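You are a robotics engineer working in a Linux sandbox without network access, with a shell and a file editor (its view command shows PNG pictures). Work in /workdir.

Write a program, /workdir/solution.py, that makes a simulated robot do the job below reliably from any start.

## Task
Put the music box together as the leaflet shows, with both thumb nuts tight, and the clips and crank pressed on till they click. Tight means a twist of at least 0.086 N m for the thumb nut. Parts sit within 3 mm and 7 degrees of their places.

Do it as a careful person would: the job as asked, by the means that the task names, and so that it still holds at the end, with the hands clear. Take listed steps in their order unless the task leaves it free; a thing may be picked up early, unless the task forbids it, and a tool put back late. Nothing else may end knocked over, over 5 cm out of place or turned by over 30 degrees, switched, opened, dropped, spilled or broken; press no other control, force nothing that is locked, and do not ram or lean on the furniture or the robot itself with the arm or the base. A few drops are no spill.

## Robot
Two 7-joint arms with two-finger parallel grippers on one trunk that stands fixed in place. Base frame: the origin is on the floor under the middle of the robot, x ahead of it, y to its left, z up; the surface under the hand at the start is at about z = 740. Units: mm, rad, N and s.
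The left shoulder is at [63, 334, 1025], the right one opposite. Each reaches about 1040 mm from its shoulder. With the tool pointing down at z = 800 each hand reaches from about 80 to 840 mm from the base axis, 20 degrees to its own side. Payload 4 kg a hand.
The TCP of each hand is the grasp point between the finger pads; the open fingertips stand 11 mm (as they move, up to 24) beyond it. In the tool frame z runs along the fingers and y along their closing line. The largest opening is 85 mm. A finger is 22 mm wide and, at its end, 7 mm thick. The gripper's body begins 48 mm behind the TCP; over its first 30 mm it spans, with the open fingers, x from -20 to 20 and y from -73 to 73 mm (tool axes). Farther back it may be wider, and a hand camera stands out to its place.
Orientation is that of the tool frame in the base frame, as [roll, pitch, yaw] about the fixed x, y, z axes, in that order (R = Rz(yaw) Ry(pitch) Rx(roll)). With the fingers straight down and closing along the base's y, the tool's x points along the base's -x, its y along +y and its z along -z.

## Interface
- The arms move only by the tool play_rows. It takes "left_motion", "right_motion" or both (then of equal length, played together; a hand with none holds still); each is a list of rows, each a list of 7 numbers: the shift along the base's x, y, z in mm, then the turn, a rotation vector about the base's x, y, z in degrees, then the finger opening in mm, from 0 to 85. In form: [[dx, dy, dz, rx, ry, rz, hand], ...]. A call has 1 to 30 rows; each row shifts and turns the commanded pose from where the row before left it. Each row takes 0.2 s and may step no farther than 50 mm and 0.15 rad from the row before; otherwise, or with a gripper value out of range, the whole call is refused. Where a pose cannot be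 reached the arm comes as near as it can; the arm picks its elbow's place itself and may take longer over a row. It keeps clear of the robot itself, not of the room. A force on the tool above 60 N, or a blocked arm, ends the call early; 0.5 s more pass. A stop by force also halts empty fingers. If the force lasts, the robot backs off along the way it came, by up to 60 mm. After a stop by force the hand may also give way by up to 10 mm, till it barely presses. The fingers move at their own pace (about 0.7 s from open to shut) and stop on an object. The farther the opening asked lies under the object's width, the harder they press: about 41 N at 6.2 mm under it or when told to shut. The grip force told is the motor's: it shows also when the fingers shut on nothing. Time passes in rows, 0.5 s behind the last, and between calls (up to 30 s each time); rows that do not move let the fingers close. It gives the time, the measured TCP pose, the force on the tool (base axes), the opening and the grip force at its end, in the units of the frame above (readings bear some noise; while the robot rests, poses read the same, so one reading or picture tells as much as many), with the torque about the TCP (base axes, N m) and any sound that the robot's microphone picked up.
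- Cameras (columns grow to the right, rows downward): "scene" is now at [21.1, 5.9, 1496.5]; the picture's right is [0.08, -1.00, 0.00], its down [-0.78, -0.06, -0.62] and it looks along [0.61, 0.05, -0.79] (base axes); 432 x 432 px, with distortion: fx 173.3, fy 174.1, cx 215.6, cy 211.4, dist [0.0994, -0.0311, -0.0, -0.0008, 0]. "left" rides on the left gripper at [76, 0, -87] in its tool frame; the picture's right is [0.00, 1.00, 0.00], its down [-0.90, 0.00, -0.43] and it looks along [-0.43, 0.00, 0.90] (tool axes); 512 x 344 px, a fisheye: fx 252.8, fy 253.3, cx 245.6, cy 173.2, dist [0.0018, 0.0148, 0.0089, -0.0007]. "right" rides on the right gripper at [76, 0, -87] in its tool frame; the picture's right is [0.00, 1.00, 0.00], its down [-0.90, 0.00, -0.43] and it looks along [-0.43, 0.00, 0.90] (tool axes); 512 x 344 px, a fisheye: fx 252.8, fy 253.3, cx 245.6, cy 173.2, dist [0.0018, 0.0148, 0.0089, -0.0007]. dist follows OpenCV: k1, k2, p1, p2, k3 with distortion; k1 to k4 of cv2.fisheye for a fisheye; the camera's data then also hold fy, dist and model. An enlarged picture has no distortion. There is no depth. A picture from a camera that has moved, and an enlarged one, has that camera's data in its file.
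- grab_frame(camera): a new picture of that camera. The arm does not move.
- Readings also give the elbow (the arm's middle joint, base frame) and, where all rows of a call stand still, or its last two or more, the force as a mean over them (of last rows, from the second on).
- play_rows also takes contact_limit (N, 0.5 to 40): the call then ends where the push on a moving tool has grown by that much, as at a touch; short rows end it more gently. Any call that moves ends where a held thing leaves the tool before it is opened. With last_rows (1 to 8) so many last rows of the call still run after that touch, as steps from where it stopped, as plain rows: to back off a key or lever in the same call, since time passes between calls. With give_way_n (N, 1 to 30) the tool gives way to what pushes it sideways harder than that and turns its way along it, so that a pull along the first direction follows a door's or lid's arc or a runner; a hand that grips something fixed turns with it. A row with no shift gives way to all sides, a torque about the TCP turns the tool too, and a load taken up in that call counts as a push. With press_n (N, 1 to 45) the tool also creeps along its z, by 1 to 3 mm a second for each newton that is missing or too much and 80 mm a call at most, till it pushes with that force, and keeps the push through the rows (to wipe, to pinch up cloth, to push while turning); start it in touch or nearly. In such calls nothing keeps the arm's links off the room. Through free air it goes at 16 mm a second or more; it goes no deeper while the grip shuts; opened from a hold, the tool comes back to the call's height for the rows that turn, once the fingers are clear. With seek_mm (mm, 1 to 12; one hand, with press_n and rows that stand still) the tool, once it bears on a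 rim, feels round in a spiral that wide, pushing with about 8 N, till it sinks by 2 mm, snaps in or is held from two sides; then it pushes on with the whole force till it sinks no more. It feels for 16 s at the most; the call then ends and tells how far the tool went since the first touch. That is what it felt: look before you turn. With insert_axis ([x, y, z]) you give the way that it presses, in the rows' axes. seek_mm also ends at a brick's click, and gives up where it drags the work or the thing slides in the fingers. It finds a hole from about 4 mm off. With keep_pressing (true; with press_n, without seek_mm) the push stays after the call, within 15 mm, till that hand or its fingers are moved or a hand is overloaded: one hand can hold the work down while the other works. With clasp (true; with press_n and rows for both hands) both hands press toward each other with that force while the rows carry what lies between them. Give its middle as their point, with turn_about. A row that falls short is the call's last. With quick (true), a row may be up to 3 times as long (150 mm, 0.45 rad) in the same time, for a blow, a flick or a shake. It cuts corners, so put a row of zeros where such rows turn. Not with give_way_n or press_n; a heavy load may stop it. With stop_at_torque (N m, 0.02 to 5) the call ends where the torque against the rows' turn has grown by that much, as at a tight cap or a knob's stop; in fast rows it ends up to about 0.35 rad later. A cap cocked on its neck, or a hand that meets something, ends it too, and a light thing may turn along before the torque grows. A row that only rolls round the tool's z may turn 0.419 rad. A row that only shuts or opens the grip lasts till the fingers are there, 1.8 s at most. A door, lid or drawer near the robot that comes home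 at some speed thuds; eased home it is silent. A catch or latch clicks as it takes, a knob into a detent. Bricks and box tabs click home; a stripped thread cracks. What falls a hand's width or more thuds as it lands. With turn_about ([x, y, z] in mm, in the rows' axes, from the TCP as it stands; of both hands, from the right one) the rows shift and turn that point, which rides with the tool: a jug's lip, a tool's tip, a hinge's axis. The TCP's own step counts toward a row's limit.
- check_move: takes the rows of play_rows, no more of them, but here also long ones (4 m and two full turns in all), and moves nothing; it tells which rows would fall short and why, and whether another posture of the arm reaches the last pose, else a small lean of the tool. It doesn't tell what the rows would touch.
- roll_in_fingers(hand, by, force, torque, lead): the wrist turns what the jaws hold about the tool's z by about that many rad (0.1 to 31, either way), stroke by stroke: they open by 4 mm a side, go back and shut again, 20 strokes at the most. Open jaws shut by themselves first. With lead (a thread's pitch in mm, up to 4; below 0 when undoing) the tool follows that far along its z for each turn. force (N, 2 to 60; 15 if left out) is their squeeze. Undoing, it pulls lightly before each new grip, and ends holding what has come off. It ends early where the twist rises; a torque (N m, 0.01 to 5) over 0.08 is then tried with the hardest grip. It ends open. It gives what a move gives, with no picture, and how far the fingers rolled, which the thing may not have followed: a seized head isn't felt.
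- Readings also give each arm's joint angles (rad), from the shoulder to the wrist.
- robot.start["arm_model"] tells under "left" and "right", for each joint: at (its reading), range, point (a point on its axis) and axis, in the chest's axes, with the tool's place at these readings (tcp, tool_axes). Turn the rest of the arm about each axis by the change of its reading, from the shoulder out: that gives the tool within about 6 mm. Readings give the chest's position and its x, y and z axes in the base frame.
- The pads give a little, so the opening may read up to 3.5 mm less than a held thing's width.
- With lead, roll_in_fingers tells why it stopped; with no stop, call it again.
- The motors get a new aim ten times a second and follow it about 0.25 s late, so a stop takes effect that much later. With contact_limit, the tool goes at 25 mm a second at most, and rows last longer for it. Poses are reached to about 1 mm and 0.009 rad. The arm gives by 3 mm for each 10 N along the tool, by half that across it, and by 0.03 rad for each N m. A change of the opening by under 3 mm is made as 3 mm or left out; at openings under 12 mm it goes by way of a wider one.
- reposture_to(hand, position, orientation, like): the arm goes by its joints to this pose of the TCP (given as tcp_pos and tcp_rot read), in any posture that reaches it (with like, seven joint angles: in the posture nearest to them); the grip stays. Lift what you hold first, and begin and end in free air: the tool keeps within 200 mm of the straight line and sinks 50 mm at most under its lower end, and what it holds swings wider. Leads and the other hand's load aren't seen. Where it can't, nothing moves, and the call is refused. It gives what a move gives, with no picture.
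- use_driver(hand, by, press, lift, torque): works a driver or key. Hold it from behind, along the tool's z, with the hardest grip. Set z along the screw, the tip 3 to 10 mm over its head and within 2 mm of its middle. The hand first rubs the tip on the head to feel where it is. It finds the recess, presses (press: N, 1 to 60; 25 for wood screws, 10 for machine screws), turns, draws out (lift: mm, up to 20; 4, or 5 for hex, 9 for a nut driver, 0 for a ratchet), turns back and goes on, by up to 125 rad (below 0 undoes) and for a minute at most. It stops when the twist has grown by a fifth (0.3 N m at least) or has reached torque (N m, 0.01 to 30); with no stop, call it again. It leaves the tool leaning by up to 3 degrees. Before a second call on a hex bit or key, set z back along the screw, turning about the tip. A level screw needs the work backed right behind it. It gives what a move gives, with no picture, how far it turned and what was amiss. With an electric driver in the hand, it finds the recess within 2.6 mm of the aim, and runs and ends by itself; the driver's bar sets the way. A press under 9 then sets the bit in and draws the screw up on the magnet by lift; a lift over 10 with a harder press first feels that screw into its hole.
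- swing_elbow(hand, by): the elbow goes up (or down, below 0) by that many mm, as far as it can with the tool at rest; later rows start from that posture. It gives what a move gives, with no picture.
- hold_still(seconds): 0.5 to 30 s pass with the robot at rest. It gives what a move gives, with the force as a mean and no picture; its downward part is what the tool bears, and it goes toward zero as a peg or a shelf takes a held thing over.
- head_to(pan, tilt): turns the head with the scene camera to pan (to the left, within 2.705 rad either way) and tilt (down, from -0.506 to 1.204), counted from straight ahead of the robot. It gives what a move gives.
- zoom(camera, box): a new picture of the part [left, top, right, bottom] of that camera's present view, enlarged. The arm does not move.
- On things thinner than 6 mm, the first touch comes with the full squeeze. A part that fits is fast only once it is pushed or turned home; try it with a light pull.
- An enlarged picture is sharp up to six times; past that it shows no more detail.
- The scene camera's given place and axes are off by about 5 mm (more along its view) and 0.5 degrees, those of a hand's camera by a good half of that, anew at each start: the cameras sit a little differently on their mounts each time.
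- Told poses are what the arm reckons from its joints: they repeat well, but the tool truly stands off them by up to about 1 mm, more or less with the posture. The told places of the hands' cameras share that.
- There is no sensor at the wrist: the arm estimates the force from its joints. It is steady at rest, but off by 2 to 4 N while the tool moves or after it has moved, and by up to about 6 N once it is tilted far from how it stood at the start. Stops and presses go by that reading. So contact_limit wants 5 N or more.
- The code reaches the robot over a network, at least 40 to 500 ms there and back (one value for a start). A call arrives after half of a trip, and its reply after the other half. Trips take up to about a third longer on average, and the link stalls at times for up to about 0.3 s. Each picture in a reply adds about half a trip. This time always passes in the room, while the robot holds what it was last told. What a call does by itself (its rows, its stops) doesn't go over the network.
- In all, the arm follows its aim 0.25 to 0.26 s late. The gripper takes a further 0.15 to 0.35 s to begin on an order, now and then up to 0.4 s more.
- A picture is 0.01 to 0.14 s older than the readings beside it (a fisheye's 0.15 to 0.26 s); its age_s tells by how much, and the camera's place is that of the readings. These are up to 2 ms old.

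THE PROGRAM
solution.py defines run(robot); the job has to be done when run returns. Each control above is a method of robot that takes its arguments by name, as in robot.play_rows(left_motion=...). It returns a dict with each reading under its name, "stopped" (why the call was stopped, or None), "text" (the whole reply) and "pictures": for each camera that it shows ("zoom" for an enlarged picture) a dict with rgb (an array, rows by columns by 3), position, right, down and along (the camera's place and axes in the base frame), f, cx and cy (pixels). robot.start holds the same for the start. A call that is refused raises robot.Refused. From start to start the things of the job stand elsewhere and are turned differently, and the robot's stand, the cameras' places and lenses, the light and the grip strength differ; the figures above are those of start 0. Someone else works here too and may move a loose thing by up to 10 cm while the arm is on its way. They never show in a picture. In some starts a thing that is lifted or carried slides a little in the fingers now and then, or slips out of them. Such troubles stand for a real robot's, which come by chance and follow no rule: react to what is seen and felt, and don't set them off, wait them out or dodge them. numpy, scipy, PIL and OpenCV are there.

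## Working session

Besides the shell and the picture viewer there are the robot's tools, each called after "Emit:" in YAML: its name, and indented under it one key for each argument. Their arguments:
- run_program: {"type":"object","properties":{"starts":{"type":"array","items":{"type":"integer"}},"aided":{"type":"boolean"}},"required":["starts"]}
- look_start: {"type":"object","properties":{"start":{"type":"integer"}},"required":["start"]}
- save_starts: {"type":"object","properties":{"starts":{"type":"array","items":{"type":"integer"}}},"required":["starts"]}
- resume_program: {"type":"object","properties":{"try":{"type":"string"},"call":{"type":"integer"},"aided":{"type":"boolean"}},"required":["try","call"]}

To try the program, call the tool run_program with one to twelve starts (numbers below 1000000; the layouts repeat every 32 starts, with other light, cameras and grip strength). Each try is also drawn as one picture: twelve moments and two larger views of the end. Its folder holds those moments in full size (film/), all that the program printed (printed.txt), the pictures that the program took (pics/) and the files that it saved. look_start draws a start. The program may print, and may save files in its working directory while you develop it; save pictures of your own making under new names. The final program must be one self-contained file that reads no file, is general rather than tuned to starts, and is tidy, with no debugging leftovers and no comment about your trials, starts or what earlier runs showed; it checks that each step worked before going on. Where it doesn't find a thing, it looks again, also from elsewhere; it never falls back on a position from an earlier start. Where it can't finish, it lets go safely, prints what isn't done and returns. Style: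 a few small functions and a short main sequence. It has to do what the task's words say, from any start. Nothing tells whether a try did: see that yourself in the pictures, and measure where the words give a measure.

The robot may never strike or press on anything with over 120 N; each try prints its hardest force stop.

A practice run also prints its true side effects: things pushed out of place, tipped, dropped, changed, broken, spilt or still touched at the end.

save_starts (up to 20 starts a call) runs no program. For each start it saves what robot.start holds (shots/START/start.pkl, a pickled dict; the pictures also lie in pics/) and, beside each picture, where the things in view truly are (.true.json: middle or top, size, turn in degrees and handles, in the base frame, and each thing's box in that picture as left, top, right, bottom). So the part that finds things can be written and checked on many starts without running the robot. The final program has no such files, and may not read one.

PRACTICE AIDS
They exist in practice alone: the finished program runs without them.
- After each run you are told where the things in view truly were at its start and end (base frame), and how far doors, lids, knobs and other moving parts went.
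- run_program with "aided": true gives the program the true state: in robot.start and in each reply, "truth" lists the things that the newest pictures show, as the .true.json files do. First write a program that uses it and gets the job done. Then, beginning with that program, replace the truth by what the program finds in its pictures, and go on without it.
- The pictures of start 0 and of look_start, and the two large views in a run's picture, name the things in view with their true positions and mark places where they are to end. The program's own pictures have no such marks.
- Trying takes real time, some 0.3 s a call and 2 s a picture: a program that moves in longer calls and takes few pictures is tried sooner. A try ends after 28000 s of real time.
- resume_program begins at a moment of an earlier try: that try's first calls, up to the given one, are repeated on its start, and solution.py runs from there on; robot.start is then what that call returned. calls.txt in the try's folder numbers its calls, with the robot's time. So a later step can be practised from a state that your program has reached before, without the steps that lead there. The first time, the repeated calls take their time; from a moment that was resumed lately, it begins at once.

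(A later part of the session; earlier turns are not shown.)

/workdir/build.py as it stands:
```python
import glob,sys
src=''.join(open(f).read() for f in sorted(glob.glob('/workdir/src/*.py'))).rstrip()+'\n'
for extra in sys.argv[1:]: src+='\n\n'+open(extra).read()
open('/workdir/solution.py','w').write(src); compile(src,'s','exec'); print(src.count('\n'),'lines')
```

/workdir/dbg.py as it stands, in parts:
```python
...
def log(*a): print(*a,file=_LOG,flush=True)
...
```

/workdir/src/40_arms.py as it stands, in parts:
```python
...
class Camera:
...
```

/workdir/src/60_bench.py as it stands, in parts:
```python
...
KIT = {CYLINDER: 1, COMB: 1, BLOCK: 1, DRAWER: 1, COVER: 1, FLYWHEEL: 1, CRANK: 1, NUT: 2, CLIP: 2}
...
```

Emit:
run_program:
  starts: [0]
  aided: true

```text
start 0: the program ran to its end; ended at 512 s after 199 calls; force stops 0; side effects: none; picture: runs/009_start0/film.png
truly, at the start (base frame, mm): pin cylinder middle [675.0, 388.0, 772.0], turned 5.0 degrees; comb block middle [500.0, 132.0, 758.0], turned 115.0 degrees; steel comb middle [500.0, 282.0, 759.0], turned -85.0 degrees; flywheel middle [460.0, -65.0, 767.0], turned -6.0 degrees; trinket drawer middle [503.0, -315.0, 764.0], turned -47.0 degrees; clear cover middle [715.0, -190.0, 789.0], turned 52.0 degrees; bearing clip middle [758.0, 312.0, 746.0], turned 167.0 degrees; bearing clip middle [499.0, 397.0, 754.0], turned 124.0 degrees; thumb nut middle [523.0, 479.0, 755.0], turned 147.0 degrees; thumb nut middle [426.0, 167.0, 752.0], turned -135.0 degrees; crank middle [581.0, -188.0, 763.0], turned 55.0 degrees; music box work board middle [600.0, 79.0, 758.0], turned -85.0 degrees; music box case middle [645.0, 83.0, 789.0], turned -85.0 degrees
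truly, at the end (base frame, mm): pin cylinder middle [666.0, 50.0, 818.0], turned 4.0 degrees; comb block middle [612.0, 72.0, 804.0], turned 94.0 degrees; steel comb middle [623.0, 73.0, 817.0], turned -85.0 degrees; flywheel middle [460.0, -65.0, 767.0], turned -6.0 degrees; trinket drawer middle [503.0, -315.0, 764.0], turned -47.0 degrees; clear cover middle [715.0, -190.0, 789.0], turned 52.0 degrees; bearing clip middle [758.0, 312.0, 746.0], turned 167.0 degrees; bearing clip middle [661.0, 133.0, 828.0], turned 95.0 degrees; thumb nut middle [523.0, 479.0, 755.0], turned 147.0 degrees; thumb nut middle [610.0, 96.0, 827.0], turned -60.0 degrees; crank middle [581.0, -188.0, 763.0], turned 55.0 degrees; music box case middle [645.0, 83.0, 789.0], turned -85.0 degrees; music box work board middle [600.0, 79.0, 758.0], turned -85.0 degrees; music box leaflet middle [943.0, 91.0, 873.0], turned -96.0 degrees
```

```bash
cd /workdir
cut -c1-260 runs/009_start0/log.txt | sed -n '1,130p'
```

```text
1 l repo n1 d[0 0 0] -> [330.4 560.4 290.2] F[-1.  -0.4  1.5] g85.1/0 dj0.08  
2 r repo n1 d[0 0 0] -> [ 329.9 -559.9  290.2] F[-0.4  0.  -0.5] g85.1/0 dj0.02  
  d1 match board 0.36 at [694.18  91.92  41.3 ] moved [-8.   -2.71  4.3 ] [ 0.37 -0.24 -1.71]
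  d2 match board 0.71 at [606.83  85.98  39.7 ] moved [-5.71 -0.61  2.7 ] [ 0.25  0.28 -0.53]
pin cylinder [ 63.94 308.31  14.61]
steel comb [-125.09  213.23    1.28]
comb block [-142.06   60.67    7.59]
trinket drawer [-174.32 -387.46   12.41]
clear cover [  49.07 -280.23   39.3 ]
flywheel [-179.64 -138.25    7.58]
crank [ -86.62 -266.25   12.94]
thumb nut [-217.08  100.96    5.13]
thumb nut [-93.95 404.11   9.16]
bearing clip [-122.96  325.57    4.54]
bearing clip [124.84 218.69   3.93]
9 r play n18 d[317.59 371.85 -95.84] -> [ -25.61 -276.28  194.  ] F[-1.5 -0.4  0. ] g85.1/0 dj0.14  {"right joints allow a turn about the tool's z of": [2.967, -3.84]}
10 r play n3 d[0. 0. 0.] -> [ -25.72 -276.48  194.2 ] F[-1.5 -0.4  0. ] g85.1/0 dj0.14  {"right joints allow a turn about the tool's z of": [2.967, -3.84]}
  d3 match other 0.82 at [ -22.84 -280.05  201.33] moved [ 2.85 -1.73 -0.07] [ 0.18 -0.05 -0.15]
12 r play n12 d[-38.95 267.    83.11] -> [-42.95  -6.33 277.3 ] F[-1.2 -0.4 -0.6] g85.1/0 dj0.11  {"right joints allow a turn about the tool's z of": [2.793, -4.014]}
13 r play n3 d[0. 0. 0.] -> [-42.88  -6.64 277.2 ] F[-1.3 -0.4 -0.5] g85.1/0 dj0.11  {"right joints allow a turn about the tool's z of": [2.793, -4.014]}
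15 r play n4 d[  6.24 -82.45 -17.64] -> [-43.13 -89.78 259.6 ] F[-0.6 -0.4  0.1] g85.1/0 dj0.14  {"right joints allow a turn about the tool's z of": [3.142, -4.189]}
  d4 match case 0.81 at [-6.22 -7.14 41.24] moved [-6.07 -7.14 -1.26] [-0.02  0.    0.12]
17 r repo n1 d[0 0 0] -> [-368.21 -613.38  291.36] F[-0.5 -0.6  0. ] g85.1/0 dj0.05  
18 l play n15 d[ 299.37 -233.36  -93.81] -> [ -3.44 238.29 195.8 ] F[-0.9 -1.2  0. ] g85.1/0 dj0.13  {"left joints allow a turn about the tool's z of": [3.316, -3.491]}
19 l play n3 d[0. 0. 0.] -> [ -3.63 238.51 196.1 ] F[-0.9 -0.9  0.3] g85.1/0 dj0.13  {"left joints allow a turn about the tool's z of": [3.316, -3.491]}
  d5 match other 0.86 at [ -4.55 237.64 200.82] moved [-2.25 -0.86 -2.81] [-0.17 -0.15  0.05]
21 l play n13 d[ -42.03 -170.1    61.25] -> [-59.31  72.33 258.  ] F[-0.8  0.3  3.2] g85.1/0 dj0.12  {"left joints allow a turn about the tool's z of": [5.236, -2.269]}
22 l play n3 d[0. 0. 0.] -> [-59.3   72.43 257.7 ] F[-0.7  0.3  3. ] g85.1/0 dj0.12  {"left joints allow a turn about the tool's z of": [5.236, -2.269]}
24 l play n4 d[ 75.7 -32.5  17. ] -> [ 13.76  34.06 274.4 ] F[-0.7  0.9  1.5] g85.1/0 dj0.13  {"left joints allow a turn about the tool's z of": [4.887, -1.92]}
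  d6 match case 0.76 at [-6.56 -6.51 42.78] moved [-6.41 -6.51  0.28] [-0.01 -0.01 -0.13]
26 l play n13 d[-40.27 319.87 -87.52] -> [  4.88 362.78 186.12] F[-1.   0.9  2.5] g85.1/0 dj0.10  {"left joints allow a turn about the tool's z of": [4.712, -2.793]}
27 l play n3 d[0. 0. 0.] -> [  4.98 362.77 186.32] F[-1.1  0.9  2.5] g85.1/0 dj0.10  {"left joints allow a turn about the tool's z of": [4.712, -2.793]}
29 l play n4 d[ 75.29 -32.7   17.62] -> [ 77.65 323.6  204.12] F[-0.9 -0.6  1.1] g85.1/0 dj0.12  {"left joints allow a turn about the tool's z of": [4.363, -2.443]}
  d7 recognise cylinder 0.63 at [ 54.03 302.08  25.52] moved [-9.91 -6.23 10.91] [ 1.55 -0.01  0.69]
PLAN pin cylinder 0.930897346910564 left [-0.   15.    8.97] r[-127.28  127.28    0.  ] 30.4
31 l play n23 d[ -25.26   18.93 -123.98] -> [ 53.4  344.45  79.52] F[-1.3  0.6  1.1] g85.1/0 dj0.37  {"left joints allow a turn about the tool's z of": [1.92, -5.236]}
  d8 match cylinder 0.76 at [ 53.65 300.81  25.12] moved [-0.38 -1.27 -0.4 ] [-1.62 -0.01  0.14]
33 l play n3 d[0. 0. 0.] -> [ 53.41 344.55  79.82] F[-1.6  0.6  1.1] g44.5/0 dj0.37  {"left joints allow a turn about the tool's z of": [1.92, -5.236]}
34 l play n3 d[  0.13  -1.12 -16.27] -> [ 52.57 342.81  64.02] F[-0.3 -1.   1.6] g44.5/0 dj0.38  {"left joints allow a turn about the tool's z of": [1.92, -5.236]}
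35 l play n2 d[ 0.83  0.68 -0.47] -> [ 53.55 343.83  63.12] F[ 0.1 -1.7  1.6] g44.5/0 dj0.38  {"left joints allow a turn about the tool's z of": [1.92, -5.236]}
36 l play n2 d[-0.07 -0.42  0.43] -> [ 53.51 343.24  63.62] F[-0.1 -0.3  1.7] g44.5/0 dj0.38  {"left joints allow a turn about the tool's z of": [1.92, -5.236]}
37 l play n2 d[-0.07  0.18 -0.07] -> [ 53.42 343.44  63.92] F[ 0.5 -0.3  1.9] g44.5/0 dj0.41  {"left joints allow a turn about the tool's z of": [1.92, -5.236]}
38 l play n2 d[  0.03  -0.02 -30.37] -> [ 53.22 343.36  32.52] F[-0.8  0.2  1.5] g44.5/0 dj0.39 {'contact_limit': 10} {"left joints allow a turn about the tool's z of": [1.92, -5.236]}
39 l play n3 d[0. 0. 0.] -> [ 53.42 343.44  32.92] F[-0.6  0.   1.5] g31.2/41 dj0.39  {"left joints allow a turn about the tool's z of": [1.92, -5.236]}
40 l play n5 d[ 0.03 -0.02 45.63] -> [ 53.52 343.43  78.32] F[-1.3 -0.2  0. ] g31.2/41 dj0.41  {"left joints allow a turn about the tool's z of": [1.92, -5.236]}
  d9 match cylinder 0.75 at [ 53.84 301.29  70.11] moved [ 0.15  0.54 -0.72] [0.93 0.01 0.09]
42 l play n15 d[  -9.38 -336.78   21.48] -> [17.96  8.49 99.72] F[-0.6 -1.  -0.5] g31.2/41 dj0.37  {"left joints allow a turn about the tool's z of": [2.269, -4.538]}
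  d10 match cylinder 0.77 at [ 18.26 -34.09  92.55] moved [ 0.13 -0.66  1.59] [-0.95 -0.   -0.19]
  d11 match case 0.80 at [-0.13 -0.64 42.08] moved [ 0.02 -0.64 -0.42] [-0.03  0.19 -0.08]
45 l play n2 d[ 0.25 -0.76 -8.46] -> [18.9   7.61 91.52] F[-2.3  1.1 -0.3] g31.2/41 dj0.37  {"left joints allow a turn about the tool's z of": [2.269, -4.538]}
46 l play n2 d[-0.75  0.04 -0.26] -> [17.6   7.71 91.02] F[-1.5  0.4 -0.3] g31.2/41 dj0.37  {"left joints allow a turn about the tool's z of": [2.269, -4.538]}
47 l play n2 d[0.55 0.04 0.24] -> [17.8   7.7  91.92] F[-2.4  0.5 -0.9] g31.2/41 dj0.37  {"left joints allow a turn about the tool's z of": [2.269, -4.538]}
48 l play n2 d[ 0.35  0.04 -0.66] -> [18.91  7.71 90.32] F[-2.1  0.4 -0.5] g31.2/41 dj0.36  {"left joints allow a turn about the tool's z of": [2.269, -4.538]}
  d12 match cylinder 0.70 at [ 18.43 -34.75  81.09] moved [-0.47 -0.64 -0.39] [-0.11 -0.    0.11]
  d13 match case 0.81 at [-0.32 -0.75 42.68] moved [-0.17 -0.75  0.18] [ 0.02  0.04 -0.1 ]
51 l play n2 d[-1.12 -0.21  1.36] -> [17.78  7.4  92.22] F[-2.  -0.8 -1.3] g31.2/41 dj0.37  {"left joints allow a turn about the tool's z of": [2.269, -4.538]}
52 l play n2 d[-0.02  0.19 -0.54] -> [17.42  7.93 91.62] F[-1.9  0.3 -0.1] g31.2/41 dj0.36  {"left joints allow a turn about the tool's z of": [2.269, -4.538]}
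53 l play n2 d[ 0.38 -0.31  0.06] -> [17.29  7.64 91.52] F[-1.7  0.2  0. ] g31.2/41 dj0.36  {"left joints allow a turn about the tool's z of": [2.269, -4.538]}
54 l play n2 d[ 0.48 -0.01  0.16] -> [18.21  7.76 92.32] F[-1.   0.   0.2] g31.2/41 dj0.36  {"left joints allow a turn about the tool's z of": [2.269, -4.538]}
55 l play n8 d[ -0.42  -0.2  -15.64] -> [17.79  7.5  79.12] F[-2.6  1.9  4.9] g31.2/41 dj0.37 {'contact_limit': 7} {"left joints allow a turn about the tool's z of": [2.269, -4.538]}
INSERT pin cylinder [-0.01 -0.24  0.69] r[-0.97 -0.34 -0.3 ]
t: 102.3
left_tcp_pos: [662.8, 91.6, 827.4]
left_tcp_rot: [-3.136, -0.01, -1.499]
left_force: [-2.6, 1.9, 4.9]
left_ft_torque: [-0.44, -0.2, 0.06]
left_finger_gap: 31.2
left_grip_force: 41.3
left_joint angles: [0.23, 1.03, -0.368, 0.942, 0.33, 1.21, 0.955]
left_elbow: [410.8, 254.0, 1243.1]
right_tcp_pos: [329.7, -559.5, 1038.2]
right_tcp_rot: [3.14, 0.002, 0.0]
right_force: [0.2, -0.4, -0.8]
right_ft_torque: [0.11, -0.05, -0.11]
right_finger_gap: 85.1
right_grip_force: 0.0
right_joint angles: [-0.66, 0.129, 0.052, 1.747, -0.003, 1.265, 0.712]
right_elbow: [100.0, -368.0, 1442.1]
left joints allow a turn about the tool's z of: [2.269, -4.538]
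chest position: [-0.1, -0.1, 1024.7]
chest axes: [[1.0, 0.0, 0.0001], [0.0, 1.0, 0.0], [-0.0001, 0.0, 1.0]]
head pan, tilt: [0.002, 0.85]
56 l play n3 d[0. 0. 0.] -> [17.69  7.5  79.02] F[-0.7  0.   1.3] g37.2/0 dj0.37  {"left joints allow a turn about the tool's z of": [2.269, -4.538]}
57 l play n5 d[-0.  0. 45.] -> [ 17.69   7.6  121.22] F[-0.9 -0.7  1.1] g37.2/0 dj0.37  {"left joints allow a turn about the tool's z of": [2.269, -4.538]}
58 l play n13 d[-132.63  306.3    20.13] -> [-91.41 322.95 141.02] F[-1.7 -1.9  0.4] g37.2/0 dj0.31  {"left joints allow a turn about the tool's z of": [2.618, -5.411]}
59 l play n3 d[0. 0. 0.] -> [-91.23 322.73 141.12] F[-2.1 -2.   0.5] g84.7/0 dj0.31  {"left joints allow a turn about the tool's z of": [2.618, -5.411]}
61 l play n4 d[-80.98 -19.13  -5.44] -> [-173.64  310.3   135.42] F[-1.2 -0.8 -0.1] g84.7/0 dj0.32  {"left joints allow a turn about the tool's z of": [2.793, -5.585]}
  d14 recognise clip 0.86 at [-121.35  323.85    6.2 ] moved [ 1.61 -1.71  1.67] [-2.96 -0.3   0.6 ]
PLAN bearing clip 2.9680545982598114 left [  0.   -22.21  14.89] r[-90.73 -90.73 -52.38] 33.4
63 l play n29 d[ 46.72  23.8  -62.39] -> [-125.08  329.79   72.92] F[-1.5  0.1  2.8] g84.7/0 dj0.04  {"left joints allow a turn about the tool's z of": [5.76, -2.443]}
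  d15 match clip 0.88 at [-121.88  325.38    6.86] moved [-0.53  1.52  0.66] [ 5.48  2.84 -0.07]
65 l play n3 d[0. 0. 0.] -> [-125.08  329.79   72.92] F[-1.6  0.1  2.6] g48.1/0 dj0.04  {"left joints allow a turn about the tool's z of": [5.76, -2.443]}
66 l play n2 d[  0.45   0.05 -13.54] -> [-124.55  330.15   59.82] F[-0.6 -0.9  3.9] g48.1/0 dj0.09  {"left joints allow a turn about the tool's z of": [5.934, -2.443]}
67 l play n2 d[-0.05 -0.35 -0.44] -> [-124.73  329.16   59.32] F[-1.2 -0.9  3.1] g48.1/0 dj0.09  {"left joints allow a turn about the tool's z of": [5.934, -2.443]}
68 l play n2 d[0.05 0.65 0.06] -> [-124.66  329.95   59.32] F[-1.5 -0.7  3.1] g48.1/0 dj0.09  {"left joints allow a turn about the tool's z of": [5.934, -2.443]}
69 l play n2 d[  0.05  -0.15 -29.94] -> [-125.13  330.39   29.32] F[-2.3  1.   2.9] g48.1/0 dj0.04 {'contact_limit': 10} {"left joints allow a turn about the tool's z of": [5.934, -2.443]}
70 l play n3 d[0. 0. 0.] -> [-125.03  330.38   29.62] F[-2.1  1.   3. ] g33.6/41 dj0.04  {"left joints allow a turn about the tool's z of": [5.934, -2.443]}
71 l play n5 d[ 0.45 -0.55 44.76] -> [-124.78  329.76   74.42] F[-1.4  0.8  2.1] g33.6/40 dj0.11  {"left joints allow a turn about the tool's z of": [5.934, -2.269]}
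  d16 match clip 0.94 at [-121.6   324.45   51.  ] moved [-0.02 -0.34 -0.67] [-1.57 -0.5  -0.46]
73 l play n29 d[ 162.42 -245.01   27.61] -> [ 17.11  73.35 102.42] F[-3.7  0.3  2.1] g33.6/41 dj0.97  {"left joints allow a turn about the tool's z of": [2.094, -5.411]}
  d17 match clip 0.95 at [16.95 50.2  95.89] moved [-0.1  -0.28  0.44] [ 1.11 -0.16  0.04]
  d18 match case 0.85 at [-0.08 -0.81 42.97] moved [ 0.07 -0.81  0.47] [-0.18 -0.19  0.04]
76 l play n2 d[ 0.96 -0.87 -8.38] -> [17.83 72.39 94.62] F[-5.1  0.4  3. ] g33.6/40 dj0.98  {"left joints allow a turn about the tool's z of": [1.92, -5.411]}
77 l play n2 d[ 0.16  0.03 -0.58] -> [18.04 72.47 93.52] F[-4.3  0.3  2.7] g33.6/40 dj0.98  {"left joints allow a turn about the tool's z of": [1.92, -5.411]}
78 l play n2 d[-0.04 -0.07  0.52] -> [18.04 72.47 94.62] F[-3.5  0.2  3.2] g33.6/41 dj0.98  {"left joints allow a turn about the tool's z of": [1.92, -5.411]}
79 l play n2 d[-0.04 -0.07 -0.58] -> [17.83 72.29 93.72] F[-3.4  0.7  3.6] g33.6/41 dj0.98  {"left joints allow a turn about the tool's z of": [1.92, -5.411]}
  d19 match clip 0.95 at [18.15 49.35 87.51] moved [0.44 0.09 0.54] [-0.27 -0.08 -0.05]
  d20 match case 0.84 at [ 0.07 -0.78 42.96] moved [ 0.22 -0.78  0.46] [-0.19 -0.1   0.03]
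82 l play n2 d[0.42 0.15 0.26] -> [19.13 72.29 93.32] F[-4.2  0.5  3.2] g33.6/41 dj0.98  {"left joints allow a turn about the tool's z of": [1.92, -5.411]}
83 l play n2 d[-0.88  0.05  0.66] -> [17.94 72.48 94.72] F[-4.   0.1  2.5] g33.6/41 dj0.98  {"left joints allow a turn about the tool's z of": [1.92, -5.411]}
84 l play n2 d[ 0.32 -0.05 -0.74] -> [17.93 72.38 94.62] F[-3.9  0.1  2.6] g33.6/41 dj0.98  {"left joints allow a turn about the tool's z of": [1.92, -5.411]}
85 l play n2 d[ 0.32  0.05 -0.64] -> [18.75 72.62 93.12] F[-4.5 -0.1  3.1] g33.6/40 dj0.98  {"left joints allow a turn about the tool's z of": [1.92, -5.411]}
86 l play n6 d[ -0.46  -0.28 -11.14] -> [18.75 72.52 91.32] F[-4.4 -0.3  4.2] g33.6/41 dj0.99 {'contact_limit': 7} {'stopped': "stopped in row 5 (left hand): the force on the tool changed by as much as was asked; the commanded pose now lies on the row's line, 
INSERT bearing clip [-0.46 -0.01  7.5 ] r[ 0.41 -0.25  0.1 ]
87 l play n6 d[0. 0. 0.] -> [18.94 72.4  91.42] F[-6.   0.7  9.8] g33.6/41 dj0.98 {'press_n': 10, 'insert_axis': [0, 0, -1]} {"left joints allow a turn about the tool's z of": [1.92, -5.411]}
PRESS [-0.37  0.07  7.55] r[ 0.3  -0.28 -0.58]
88 l play n6 d[0. 0. 0.] -> [19.04 72.4  91.22] F[-8.   2.  20.4] g33.6/41 dj0.98 {'press_n': 20, 'insert_axis': [0, 0, -1]} {"left joints allow a turn about the tool's z of": [1.92, -5.411]}
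PRESS [-0.36  0.21  7.56] r[ 0.81 -0.33 -0.8 ]
89 l play n6 d[0. 0. 0.] -> [19.28 71.67 87.12] F[-8.1  1.  32.3] g34.4/41 dj0.99 {'press_n': 35, 'insert_axis': [0, 0, -1]} {"left joints allow a turn about the tool's z of": [1.92, -5.411]}
PRESS [-0.8   1.12  3.76] r[ 1.56 -0.22 -0.37]
t: 160.4
left_tcp_pos: [659.3, 155.7, 835.4]
left_tcp_rot: [3.128, -1.12, -1.492]
left_force: [-8.1, 1.0, 32.3]
left_mean force: [-7.91, 1.38, 30.16]
left_ft_torque: [-0.46, 0.48, 0.68]
left_finger_gap: 34.4
left_grip_force: 40.6
left_joint angles: [-0.6, 1.381, -0.976, 1.253, -0.195, 0.899, 1.841]
left_elbow: [396.1, 569.0, 1110.1]
```

```bash
cd /workdir && wc -l src/*.py dbg.py x1.py && sed -n '131,400p' runs/009_start0/log.txt | sed -E 's/\{"(left|right) joints allow[^}]*\}//' | cut -c1-420
```

```text
  318 src/10_geometry.py
  132 src/20_parts.py
  236 src/30_vision.py
  143 src/40_arms.py
  108 src/50_planning.py
  127 src/60_bench.py
   76 src/70_skills.py
   50 dbg.py
   45 x1.py
 1235 total
right_tcp_pos: [329.1, -559.6, 1038.3]
right_tcp_rot: [3.14, 0.002, 0.0]
right_force: [-0.8, -1.4, -0.4]
right_mean force: [-0.76, -1.35, -0.39]
right_ft_torque: [0.32, -0.15, -0.03]
right_finger_gap: 85.1
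right_grip_force: 0.0
right_joint angles: [-0.66, 0.129, 0.052, 1.747, -0.003, 1.265, 0.712]
right_elbow: [100.0, -368.0, 1442.1]
left joints allow a turn about the tool's z of: [1.92, -5.411]
chest position: [-0.8, 0.0, 1024.8]
chest axes: [[1.0, 0.0, 0.0007], [0.0, 1.0, 0.0001], [-0.0007, -0.0001, 1.0]]
head pan, tilt: [0.002, 0.85]
  d21 match clip 0.89 at [19.05 48.6  84.23] moved [0.09 0.13 3.14] [ 0.61  3.36 -1.39]
91 l play n3 d[0. 0. 0.] -> [20.31 72.   86.82] F[-4.9 -0.8  3. ] g40.9/0 dj0.99  
92 l play n5 d[-0.  0. 45.] -> [ 18.26  72.66 113.22] F[-3.7  0.7  2.3] g40.9/0 dj0.98  
93 l play n12 d[-126.57  -24.19   31.18] -> [-109.77   58.07  144.22] F[-0.3  1.2  0.1] g40.9/0 dj0.24  
94 l play n3 d[0. 0. 0.] -> [-109.77   58.07  144.02] F[-0.5  1.2  0.1] g85.1/0 dj0.24  
96 l play n4 d[-81.52 -19.42  -5.29] -> [-192.7    45.48  139.22] F[-0.4  0.3  0.6] g85.1/0 dj0.25  
  d22 recognise block 0.96 at [-141.13   59.69    9.72] moved [ 0.93 -0.98  2.13] [0.39 2.23 0.68]
PLAN comb block 0.7621404595149674 left [ 0.    0.   10.47] r[180.   0.   0.] 70
98 l play n16 d[ 50.14  18.15 -74.04] -> [-140.88   59.09   64.42] F[-0.4  0.   2.1] g85.1/0 dj0.16  
  d23 match block 0.96 at [-141.13   60.01    9.8 ] moved [-0.    0.33  0.08] [-0.16  0.73  0.05]
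100 l play n3 d[0. 0. 0.] -> [-140.87   59.19   64.42] F[-0.5  0.   2.3] g85.1/0 dj0.16  
101 l play n2 d[ -0.36   0.82 -14.16] -> [-141.19   60.32   50.12] F[0.  0.4 1.5] g85.1/0 dj0.15  
102 l play n2 d[  0.04  -0.28 -29.86] -> [-141.6    60.15   20.52] F[-0.3 -1.   0.6] g85.1/0 dj0.15 {'contact_limit': 10} 
103 l play n3 d[0. 0. 0.] -> [-141.5    60.15   20.82] F[-0.3 -0.9  1.1] g69.9/40 dj0.15  
104 l play n5 d[ 0.34 -0.08 44.44] -> [-140.81   59.99   65.52] F[-0.3  0.7 -1.8] g69.9/41 dj0.15  
  d24 match block 0.96 at [-140.72   59.46   54.18] moved [-0.27 -0.5  -0.31] [-0.32  0.77 -0.15]
106 l play n8 d[111.87 -59.32  47.61] -> [-33.46  -7.76 112.42] F[ 0.  -0.3 -1.9] g69.9/41 dj0.07  
  d25 match block 0.96 at [-33.21  -8.04 101.03] moved [ 0.4  -0.15 -0.26] [ 0.17  0.3  -0.16]
  d26 match case 0.78 at [ 0.04 -0.91 42.66] moved [ 0.19 -0.91  0.16] [ 0.   -0.26  0.01]
109 l play n2 d[-0.51 -1.   -7.27] -> [-34.53  -8.68 105.92] F[-0.7 -0.5 -1.2] g69.9/40 dj0.07  
110 l play n2 d[ 0.49 -0.   -0.77] -> [-33.54  -8.86 104.82] F[-0.1 -0.6 -0.4] g69.9/41 dj0.07  
111 l play n2 d[-0.51  0.1   0.33] -> [-34.31  -8.4  105.42] F[-0.6 -0.1 -0.6] g69.9/40 dj0.07  
112 l play n2 d[ 0.29 -0.3  -0.27] -> [-34.36  -9.   104.82] F[-0.9 -1.2  0.3] g69.9/40 dj0.07  
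  d27 match block 0.96 at [-34.36  -9.39  93.36] moved [-0.03 -0.14 -0.32] [-0.23 -0.11  0.03]
  d28 match case 0.78 at [-0.35 -0.95 42.67] moved [-0.2  -0.95  0.17] [ 0.07 -0.19 -0.02]
115 l play n2 d[0.02 0.17 0.38] -> [-34.46  -9.09 104.82] F[-0.5 -0.8 -0.8] g69.9/40 dj0.07  
116 l play n2 d[0.12 0.27 0.38] -> [-34.29  -8.2  104.92] F[-1.  -0.3 -1. ] g69.9/41 dj0.08  
117 l play n2 d[ 0.02 -0.63  0.28] -> [-34.06  -9.02 105.32] F[-0.6 -1.1 -1.6] g69.9/40 dj0.07  
118 l play n2 d[-0.28  0.17 -0.12] -> [-33.94  -8.83 105.52] F[-0.6 -0.8 -1. ] g69.9/41 dj0.07  
119 l play n21 d[ -0.26   0.03 -40.31] -> [-34.37  -9.2   92.22] F[-0.2 -1.  -0.4] g69.9/40 dj0.07 {'contact_limit': 7} {'stopped': "stopped in row 11 (left hand): the force on the tool changed by as much as was asked; the commanded pose now lies on the row's line, as far along as the tool got", "left joints allow a turn about the tool's z of": [4.014, -2.967], 'stopped in row 11 (left hand)': "the force on the tool 
INSERT comb block [-0.06 -0.4  25.02] r[-0.09 -0.17 -0.04]
120 l play n3 d[0. 0. 0.] -> [-34.36  -9.1   92.22] F[ 0.  -1.1  1.7] g77.1/0 dj0.07  
121 l play n4 d[-0.  0. 45.] -> [-34.36  -9.   137.42] F[-1.1  1.5  0.8] g77.1/0 dj0.07  
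122 l play n12 d[-136.4   244.61   -1.85] -> [-151.27  246.07  135.52] F[-0.4 -1.3 -0.3] g77.1/0 dj0.16  
123 l play n3 d[0. 0. 0.] -> [-151.18  245.96  135.52] F[-0.4 -1.2 -0.3] g85.1/0 dj0.16  
125 l play n4 d[ 20.52 -81.87  -2.72] -> [-137.42  162.64  132.42] F[-0.6 -1.3  1.4] g85.1/0 dj0.16  
  d29 recognise comb 0.86 at [-128.79  209.31   10.64] moved [-3.69 -3.92  9.37] [-0.24  1.64 -0.51]
PLAN steel comb 0.7629115555662673 left [ 0.    0.   14.97] r[180.   0.  -0.] 70
127 l play n6 d[ -6.41  46.26 -65.07] -> [-140.32  209.     67.42] F[-0.6 -1.8  1.4] g85.1/0 dj0.05  
  d30 match comb 0.81 at [-129.13  208.94   10.81] moved [-0.34 -0.38  0.17] [-0.24  0.28  0.05]
129 l play n3 d[0. 0. 0.] -> [-140.23  208.9    67.72] F[-0.6 -1.9  1.5] g85.1/0 dj0.05  
130 l play n3 d[ -0.27   0.   -15.15] -> [-140.63  208.83   52.82] F[-0.4  0.5  1.1] g85.1/0 dj0.05  
131 l play n2 d[  0.13   0.1  -30.25] -> [-140.5   209.22   22.22] F[-0.9 -0.7  1.7] g85.1/0 dj0.06 {'contact_limit': 10} 
132 l play n3 d[0. 0. 0.] -> [-140.4   209.21   22.62] F[-1.2 -0.9  1.6] g69.9/41 dj0.06  
133 l play n5 d[-0.07 -0.3  44.95] -> [-140.31  209.1    67.22] F[-0.9 -2.1 -1.3] g69.9/40 dj0.04  
  d31 match comb 0.81 at [-129.11  208.95   55.18] moved [ 0.03  0.23 -0.13] [-0.67  1.19  0.2 ]
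135 l play n11 d[ 122.79 -208.3    39.31] -> [-34.85  -7.66 106.42] F[-1.7 -0.7  0.1] g69.9/40 dj0.07  
  d32 match comb 0.81 at [-23.39  -8.    94.43] moved [ 0.16 -0.46 -0.51] [ 0.56  0.6  -0.43]
  d33 match case 0.80 at [-0.1  -0.72 42.66] moved [ 0.05 -0.72  0.16] [ 0.07 -0.13 -0.01]
138 l play n2 d[ 0.93 -1.01 -7.36] -> [-33.55  -8.96  98.92] F[-1.2 -0.1  0.2] g69.9/41 dj0.07  
139 l play n2 d[-0.47  0.19  0.14] -> [-34.35  -8.9   99.12] F[-2.   0.4 -1.1] g69.9/41 dj0.07  
140 l play n2 d[ 0.33  0.19 -0.06] -> [-34.37  -9.2   98.72] F[-2.5  0.3 -0.8] g69.9/40 dj0.07  
141 l play n2 d[0.33 0.49 0.34] -> [-33.27  -7.88  99.52] F[-1.9  0.3 -0.4] g69.9/40 dj0.07  
  d34 match comb 0.79 at [-21.76  -8.06  87.88] moved [ 0.42 -0.18  0.34] [-0.45 -0.4   0.31]
  d35 match case 0.79 at [-0.08 -0.5  42.56] moved [ 0.07 -0.5   0.06] [-0.07 -0.14 -0.01]
144 l play n2 d[ 0.13 -0.6  -0.23] -> [-33.51  -8.46  99.12] F[-2.8  1.2  0.6] g69.9/40 dj0.06  
145 l play n2 d[0.33 0.   0.17] -> [-33.63  -8.65  99.22] F[-2.6  1.2  0.8] g69.9/40 dj0.06  
146 l play n2 d[0.43 0.2  0.07] -> [-32.74  -8.82  99.02] F[-2.3  0.1  0. ] g69.9/41 dj0.06  
147 l play n2 d[-0.47  0.3   0.27] -> [-33.62  -8.55  99.22] F[-0.2 -0.8  0.1] g69.9/40 dj0.06  
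148 l play n10 d[  0.48   0.08 -19.93] -> [-33.79  -8.14  85.72] F[-0.5 -0.9  2.7] g69.9/41 dj0.06 {'contact_limit': 7} {'stopped': "stopped in row 10 (left hand): the force on the tool changed by as much as was asked; the commanded pose now lies on the row's line, as far along as the tool got", "left joints allow a turn about the tool's z of": [4.014, -2.967], 'stopped in row 10 (left hand)': "the force on the tool 
INSERT steel comb [-0.61  0.38  4.43] r[ 0.07 -0.1  -0.08]
149 l play n3 d[0. 0. 0.] -> [-33.69  -8.15  85.72] F[-0.2 -0.3  2.4] g77.1/0 dj0.06  
150 l play n4 d[-0.  0. 45.] -> [-33.01  -8.5  130.72] F[-1.5 -0.9  1.3] g77.1/0 dj0.06  
151 l play n10 d[-192.27  127.14   11.22] -> [-215.72  133.54  141.82] F[-0.5 -0.5  0.1] g77.1/0 dj0.10  
152 l play n3 d[0. 0. 0.] -> [-215.63  133.43  141.82] F[-0.8 -0.6  0. ] g85.1/0 dj0.10  
154 l play n4 d[ 20.56 -81.61  -5.55] -> [-201.24   50.36  135.92] F[-1.1 -0.1 -0.4] g85.1/0 dj0.08  
  d36 recognise nut 0.90 at [-211.04  100.16    6.05] moved [ 6.05 -0.8   0.93] [-4.15 -6.44 -3.34]
PLAN thumb nut 2.5840924989528125 right [-0.    0.   18.55] r[  0. 180.   0.] 22
156 l play n18 d[-111.1  442.7  153.8] -> [-277.75  500.68  291.32] F[-1.  -1.5 -0.9] g85.1/0 dj0.41  
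157 l repo n1 d[0 0 0] -> [-277.76  500.58  289.72] F[-0.3 -2.  -0.7] g85.1/0 dj0.03  
158 r play n26 d[ 125.19  744.22 -145.21] -> [-183.    118.69  146.26] F[-0.8 -1.  -0.3] g85.1/0 dj0.25  
159 r play n3 d[0. 0. 0.] -> [-183.01  118.59  146.56] F[-0.8 -1.  -0.2] g85.1/0 dj0.25  
161 r play n4 d[-42.4  -72.18  -6.58] -> [-231.01   49.9   139.56] F[-1.2 -0.3 -0.1] g85.1/0 dj0.29  
  d37 recognise nut 0.88 at [-212.17  101.17    6.29] moved [-1.13  1.01  0.24] [-0.18  0.15 -0.14]
163 r play n30 d[  3.09  51.68 -73.72] -> [-224.53  100.54   66.66] F[-2.1 -1.1  0.8] g85.1/0 dj0.47  
164 r play n1 d[0. 0. 0.] -> [-224.33  100.52   67.06] F[-1.8 -0.8  0.3] g85.1/0 dj0.47  
  d38 match nut 0.97 at [-212.88  102.81    5.11] moved [-0.72  1.64 -1.18] [-0.05  1.28 -0.04]
166 r play n3 d[0. 0. 0.] -> [-224.43  100.53   67.06] F[-1.9 -0.8  0.3] g35.9/0 dj0.47  
167 r play n3 d[  0.16   2.31 -17.15] -> [-223.32  101.84   49.26] F[-1.5 -0.2  0.2] g35.9/0 dj0.46  
168 r play n2 d[-0.84  0.91  0.65] -> [-224.    103.3    50.76] F[-0.7 -1.7  0.5] g35.9/0 dj0.46  
169 r play n2 d[-0.04 -0.49 -0.85] -> [-224.13  103.01   49.16] F[-1.5 -1.2  0.8] g35.9/0 dj0.46  
170 r play n2 d[ 0.06 -0.19  0.75] -> [-224.36  102.63   50.36] F[-1.4 -1.2  1. ] g35.9/0 dj0.46  
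171 r play n2 d[  0.26   0.21 -30.45] -> [-223.62  103.07   19.46] F[-1.1 -0.7  1.3] g35.9/0 dj0.43 {'contact_limit': 10} 
172 r play n3 d[0. 0. 0.] -> [-223.72  103.08   19.36] F[-1.5 -0.1  0.4] g21.7/41 dj0.43  
173 r play n5 d[-0.34 -0.29 45.55] -> [-223.94  102.9    64.96] F[-1.8 -1.5 -0.6] g21.7/41 dj0.49  
  d39 match nut 0.97 at [-213.67  103.24   50.93] moved [-0.56  0.55  0.23] [0.01 0.33 0.01]
175 r play n30 d[162.75 -58.73  60.2 ] -> [-67.49  31.21 125.46] F[-0.5  0.3 -0.1] g21.7/41 dj0.19  
176 r play n8 d[ 33.67 -12.15  -8.07] -> [-34.67  16.77 118.26] F[-0.5  0.  -2.3] g21.7/41 dj0.07  
  d40 match nut 0.96 at [-34.84  16.29 100.03] moved [-0.22 -0.36 -0.65] [-0.48  0.1  -0.  ]
  d41 match case 0.88 at [-1.14  1.33 42.53] moved [-0.99  1.33  0.03] [-0.04 -0.43  0.08]
179 r play n2 d[-0.87  0.52 -9.36] -> [-35.86  16.97 107.86] F[-0.6  0.1 -0.1] g21.7/41 dj0.06  
180 r play n2 d[0.33 0.42 1.04] -> [-35.36  18.13 109.16] F[-1.5 -0.3 -1.2] g21.7/40 dj0.06  
181 r play n2 d[-0.07 -0.78 -0.26] -> [-35.26  16.92 109.26] F[-0.1  0.3 -1.1] g21.7/40 dj0.06  
182 r play n2 d[-0.27  0.42 -0.36] -> [-35.55  17.04 107.86] F[-1.  -0.2 -0.8] g21.7/41 dj0.06  
  d42 match nut 0.96 at [-35.5   17.08  89.95] moved [-0.22 -0.04 -0.28] [-0.17  0.14 -0.  ]
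  d43 match case 0.85 at [-1.03  1.54 42.62] moved [-0.88  1.54  0.12] [-0.24 -0.03  0.02]
185 r play n2 d[0.57 0.83 1.32] -> [-34.68  17.88 109.66] F[ 0.  -0.9 -0.8] g21.7/41 dj0.06  
186 r play n2 d[-0.23 -0.07 -0.48] -> [-34.87  17.99 109.26] F[-1.4 -0.9 -0.7] g21.7/40 dj0.06  
187 r play n2 d[-0.03 -0.17 -0.08] -> [-34.79  17.78 109.16] F[ 0.1 -1.1 -1. ] g21.7/40 dj0.06  
188 r play n2 d[-0.13  0.03  0.02] -> [-35.28  17.83 108.86] F[-0.2 -0.8 -1.3] g21.7/41 dj0.06  
189 r play n7 d[  0.38  -0.02 -13.68] -> [-35.01  17.5  104.66] F[ 0.3 -0.8 -0.6] g20.3/41 dj0.06 {'contact_limit': 7} {'stopped': "stopped in row 7 (right hand): the force on the tool changed by as much as was asked; the commanded pose now lies on the row's line, as far along as the tool got", "right joints allow a turn about the tool's z of": [1.047, -5.411], 'stopped in row 7 (right hand)': "the force on the tool 
INSERT thumb nut [-0.18  0.04  7.48] r[-0.2  -0.41  0.29]
190 r roll n1 d[0 0 0] -> [-35.18  16.61 102.96] F[ 0.2  0.4 -0.2] g31.5/0 dj0.30 {'by': 25, 'lead': 1.0, 'torque': 0.15} {'fingers rolled': 16.406, 'strokes': 6}
ROLL [-0.97  0.49  5.78] r[  0.86  -0.44 -41.01]
t: 392.1
left_tcp_pos: [329.9, 559.8, 1038.0]
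left_tcp_rot: [3.142, 0.002, 0.002]
left_force: [-1.2, -1.6, 1.1]
left_mean force: [-1.27, -1.52, 1.3]
left_ft_torque: [0.18, -0.22, -0.09]
left_finger_gap: 85.1
left_grip_force: 0.2
left_joint angles: [-0.681, 0.131, 0.031, 1.745, -0.002, 1.267, 0.71]
left_elbow: [100.1, 369.1, 1442.0]
right_tcp_pos: [609.6, 95.8, 849.7]
right_tcp_rot: [3.133, 0.012, -2.208]
right_force: [0.2, 0.4, -0.2]
right_mean force: [0.14, 0.25, -0.25]
right_ft_torque: [0.07, 0.01, -0.14]
right_finger_gap: 31.5
right_grip_force: 0.0
right_joint angles: [0.728, 1.134, 0.302, 
191 r roll n1 d[0 0 0] -> [-34.93  17.19 100.46] F[ 0.1  0.4 -0.6] g31.5/0 dj0.36 {'by': 25, 'lead': 1.0, 'torque': 0.15} {'fingers rolled': 15.708, 'strokes': 6}
ROLL [-0.59  0.07  3.28] r[  0.09   0.04 -41.19]
t: 462.6
left_tcp_pos: [329.9, 559.8, 1038.0]
left_tcp_rot: [3.142, 0.004, 0.002]
left_force: [-0.3, -1.4, 1.8]
left_mean force: [-0.37, -1.5, 1.85]
left_ft_torque: [0.08, -0.21, -0.09]
left_finger_gap: 85.1
left_grip_force: 0.1
left_joint angles: [-0.679, 0.131, 0.033, 1.745, -0.002, 1.267, 0.71]
left_elbow: [100.1, 369.1, 1442.0]
right_tcp_pos: [609.8, 96.4, 847.2]
right_tcp_rot: [-3.135, 0.009, -2.211]
right_force: [0.1, 0.4, -0.6]
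right_mean force: [0.06, 0.33, -0.6]
right_ft_torque: [0.06, 0.04, -0.07]
right_finger_gap: 31.5
right_grip_force: 0.1
right_joint angles: [0.75, 1.141, 0.363, 0
192 r roll n1 d[0 0 0] -> [-34.65  16.97  99.76] F[ 0.4 -0.3 -0.4] g31.5/0 dj0.13 {'by': 25, 'lead': 1.0, 'torque': 0.15} {'stopped': 'the twist at the wrist rose to the torque asked for', 'fingers rolled': 5.376, 'strokes': 4}
ROLL [-0.95 -0.6   2.59] r[-0.81  0.86 47.96]
t: 502.0
left_tcp_pos: [329.9, 559.9, 1038.0]
left_tcp_rot: [3.142, 0.002, 0.002]
left_force: [-1.3, -1.9, 1.5]
left_mean force: [-1.15, -1.76, 1.37]
left_ft_torque: [0.07, -0.27, -0.05]
left_finger_gap: 85.1
left_grip_force: 0.1
left_joint angles: [-0.679, 0.131, 0.033, 1.745, -0.002, 1.267, 0.71]
left_elbow: [100.1, 369.1, 1442.0]
right_tcp_pos: [610.1, 96.2, 846.5]
right_tcp_rot: [-3.133, -0.009, -0.655]
right_force: [0.4, -0.3, -0.4]
right_mean force: [0.32, -0.28, -0.36]
right_ft_torque: [0.29, 0.0, -0.11]
right_finger_gap: 31.5
right_grip_force: 0.1
right_joint angles: [0.695, 1.133, 0.1
193 r play n3 d[0. 0. 0.] -> [-34.65  16.97  99.76] F[ 0.3 -0.3 -0.4] g28.3/0 dj0.13  
194 r play n5 d[-0.  0. 45.] -> [-35.01  16.3  144.86] F[-0.5 -0.2 -0.3] g28.3/0 dj0.14  
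195 r play n7 d[ 8.31  3.22 83.98] -> [-26.91  19.54 229.86] F[-1.2 -1.1  0.2] g28.3/0 dj0.11  
196 r play n3 d[0. 0. 0.] -> [-26.71  19.63 228.66] F[-0.8 -0.7  0.2] g85.1/0 dj0.11  
198 r play n4 d[-22.07 -80.   -16.52] -> [-55.07 -59.11 212.86] F[-0.6 -0.5 -0.7] g85.1/0 dj0.09  
cpu 42.251032964
```

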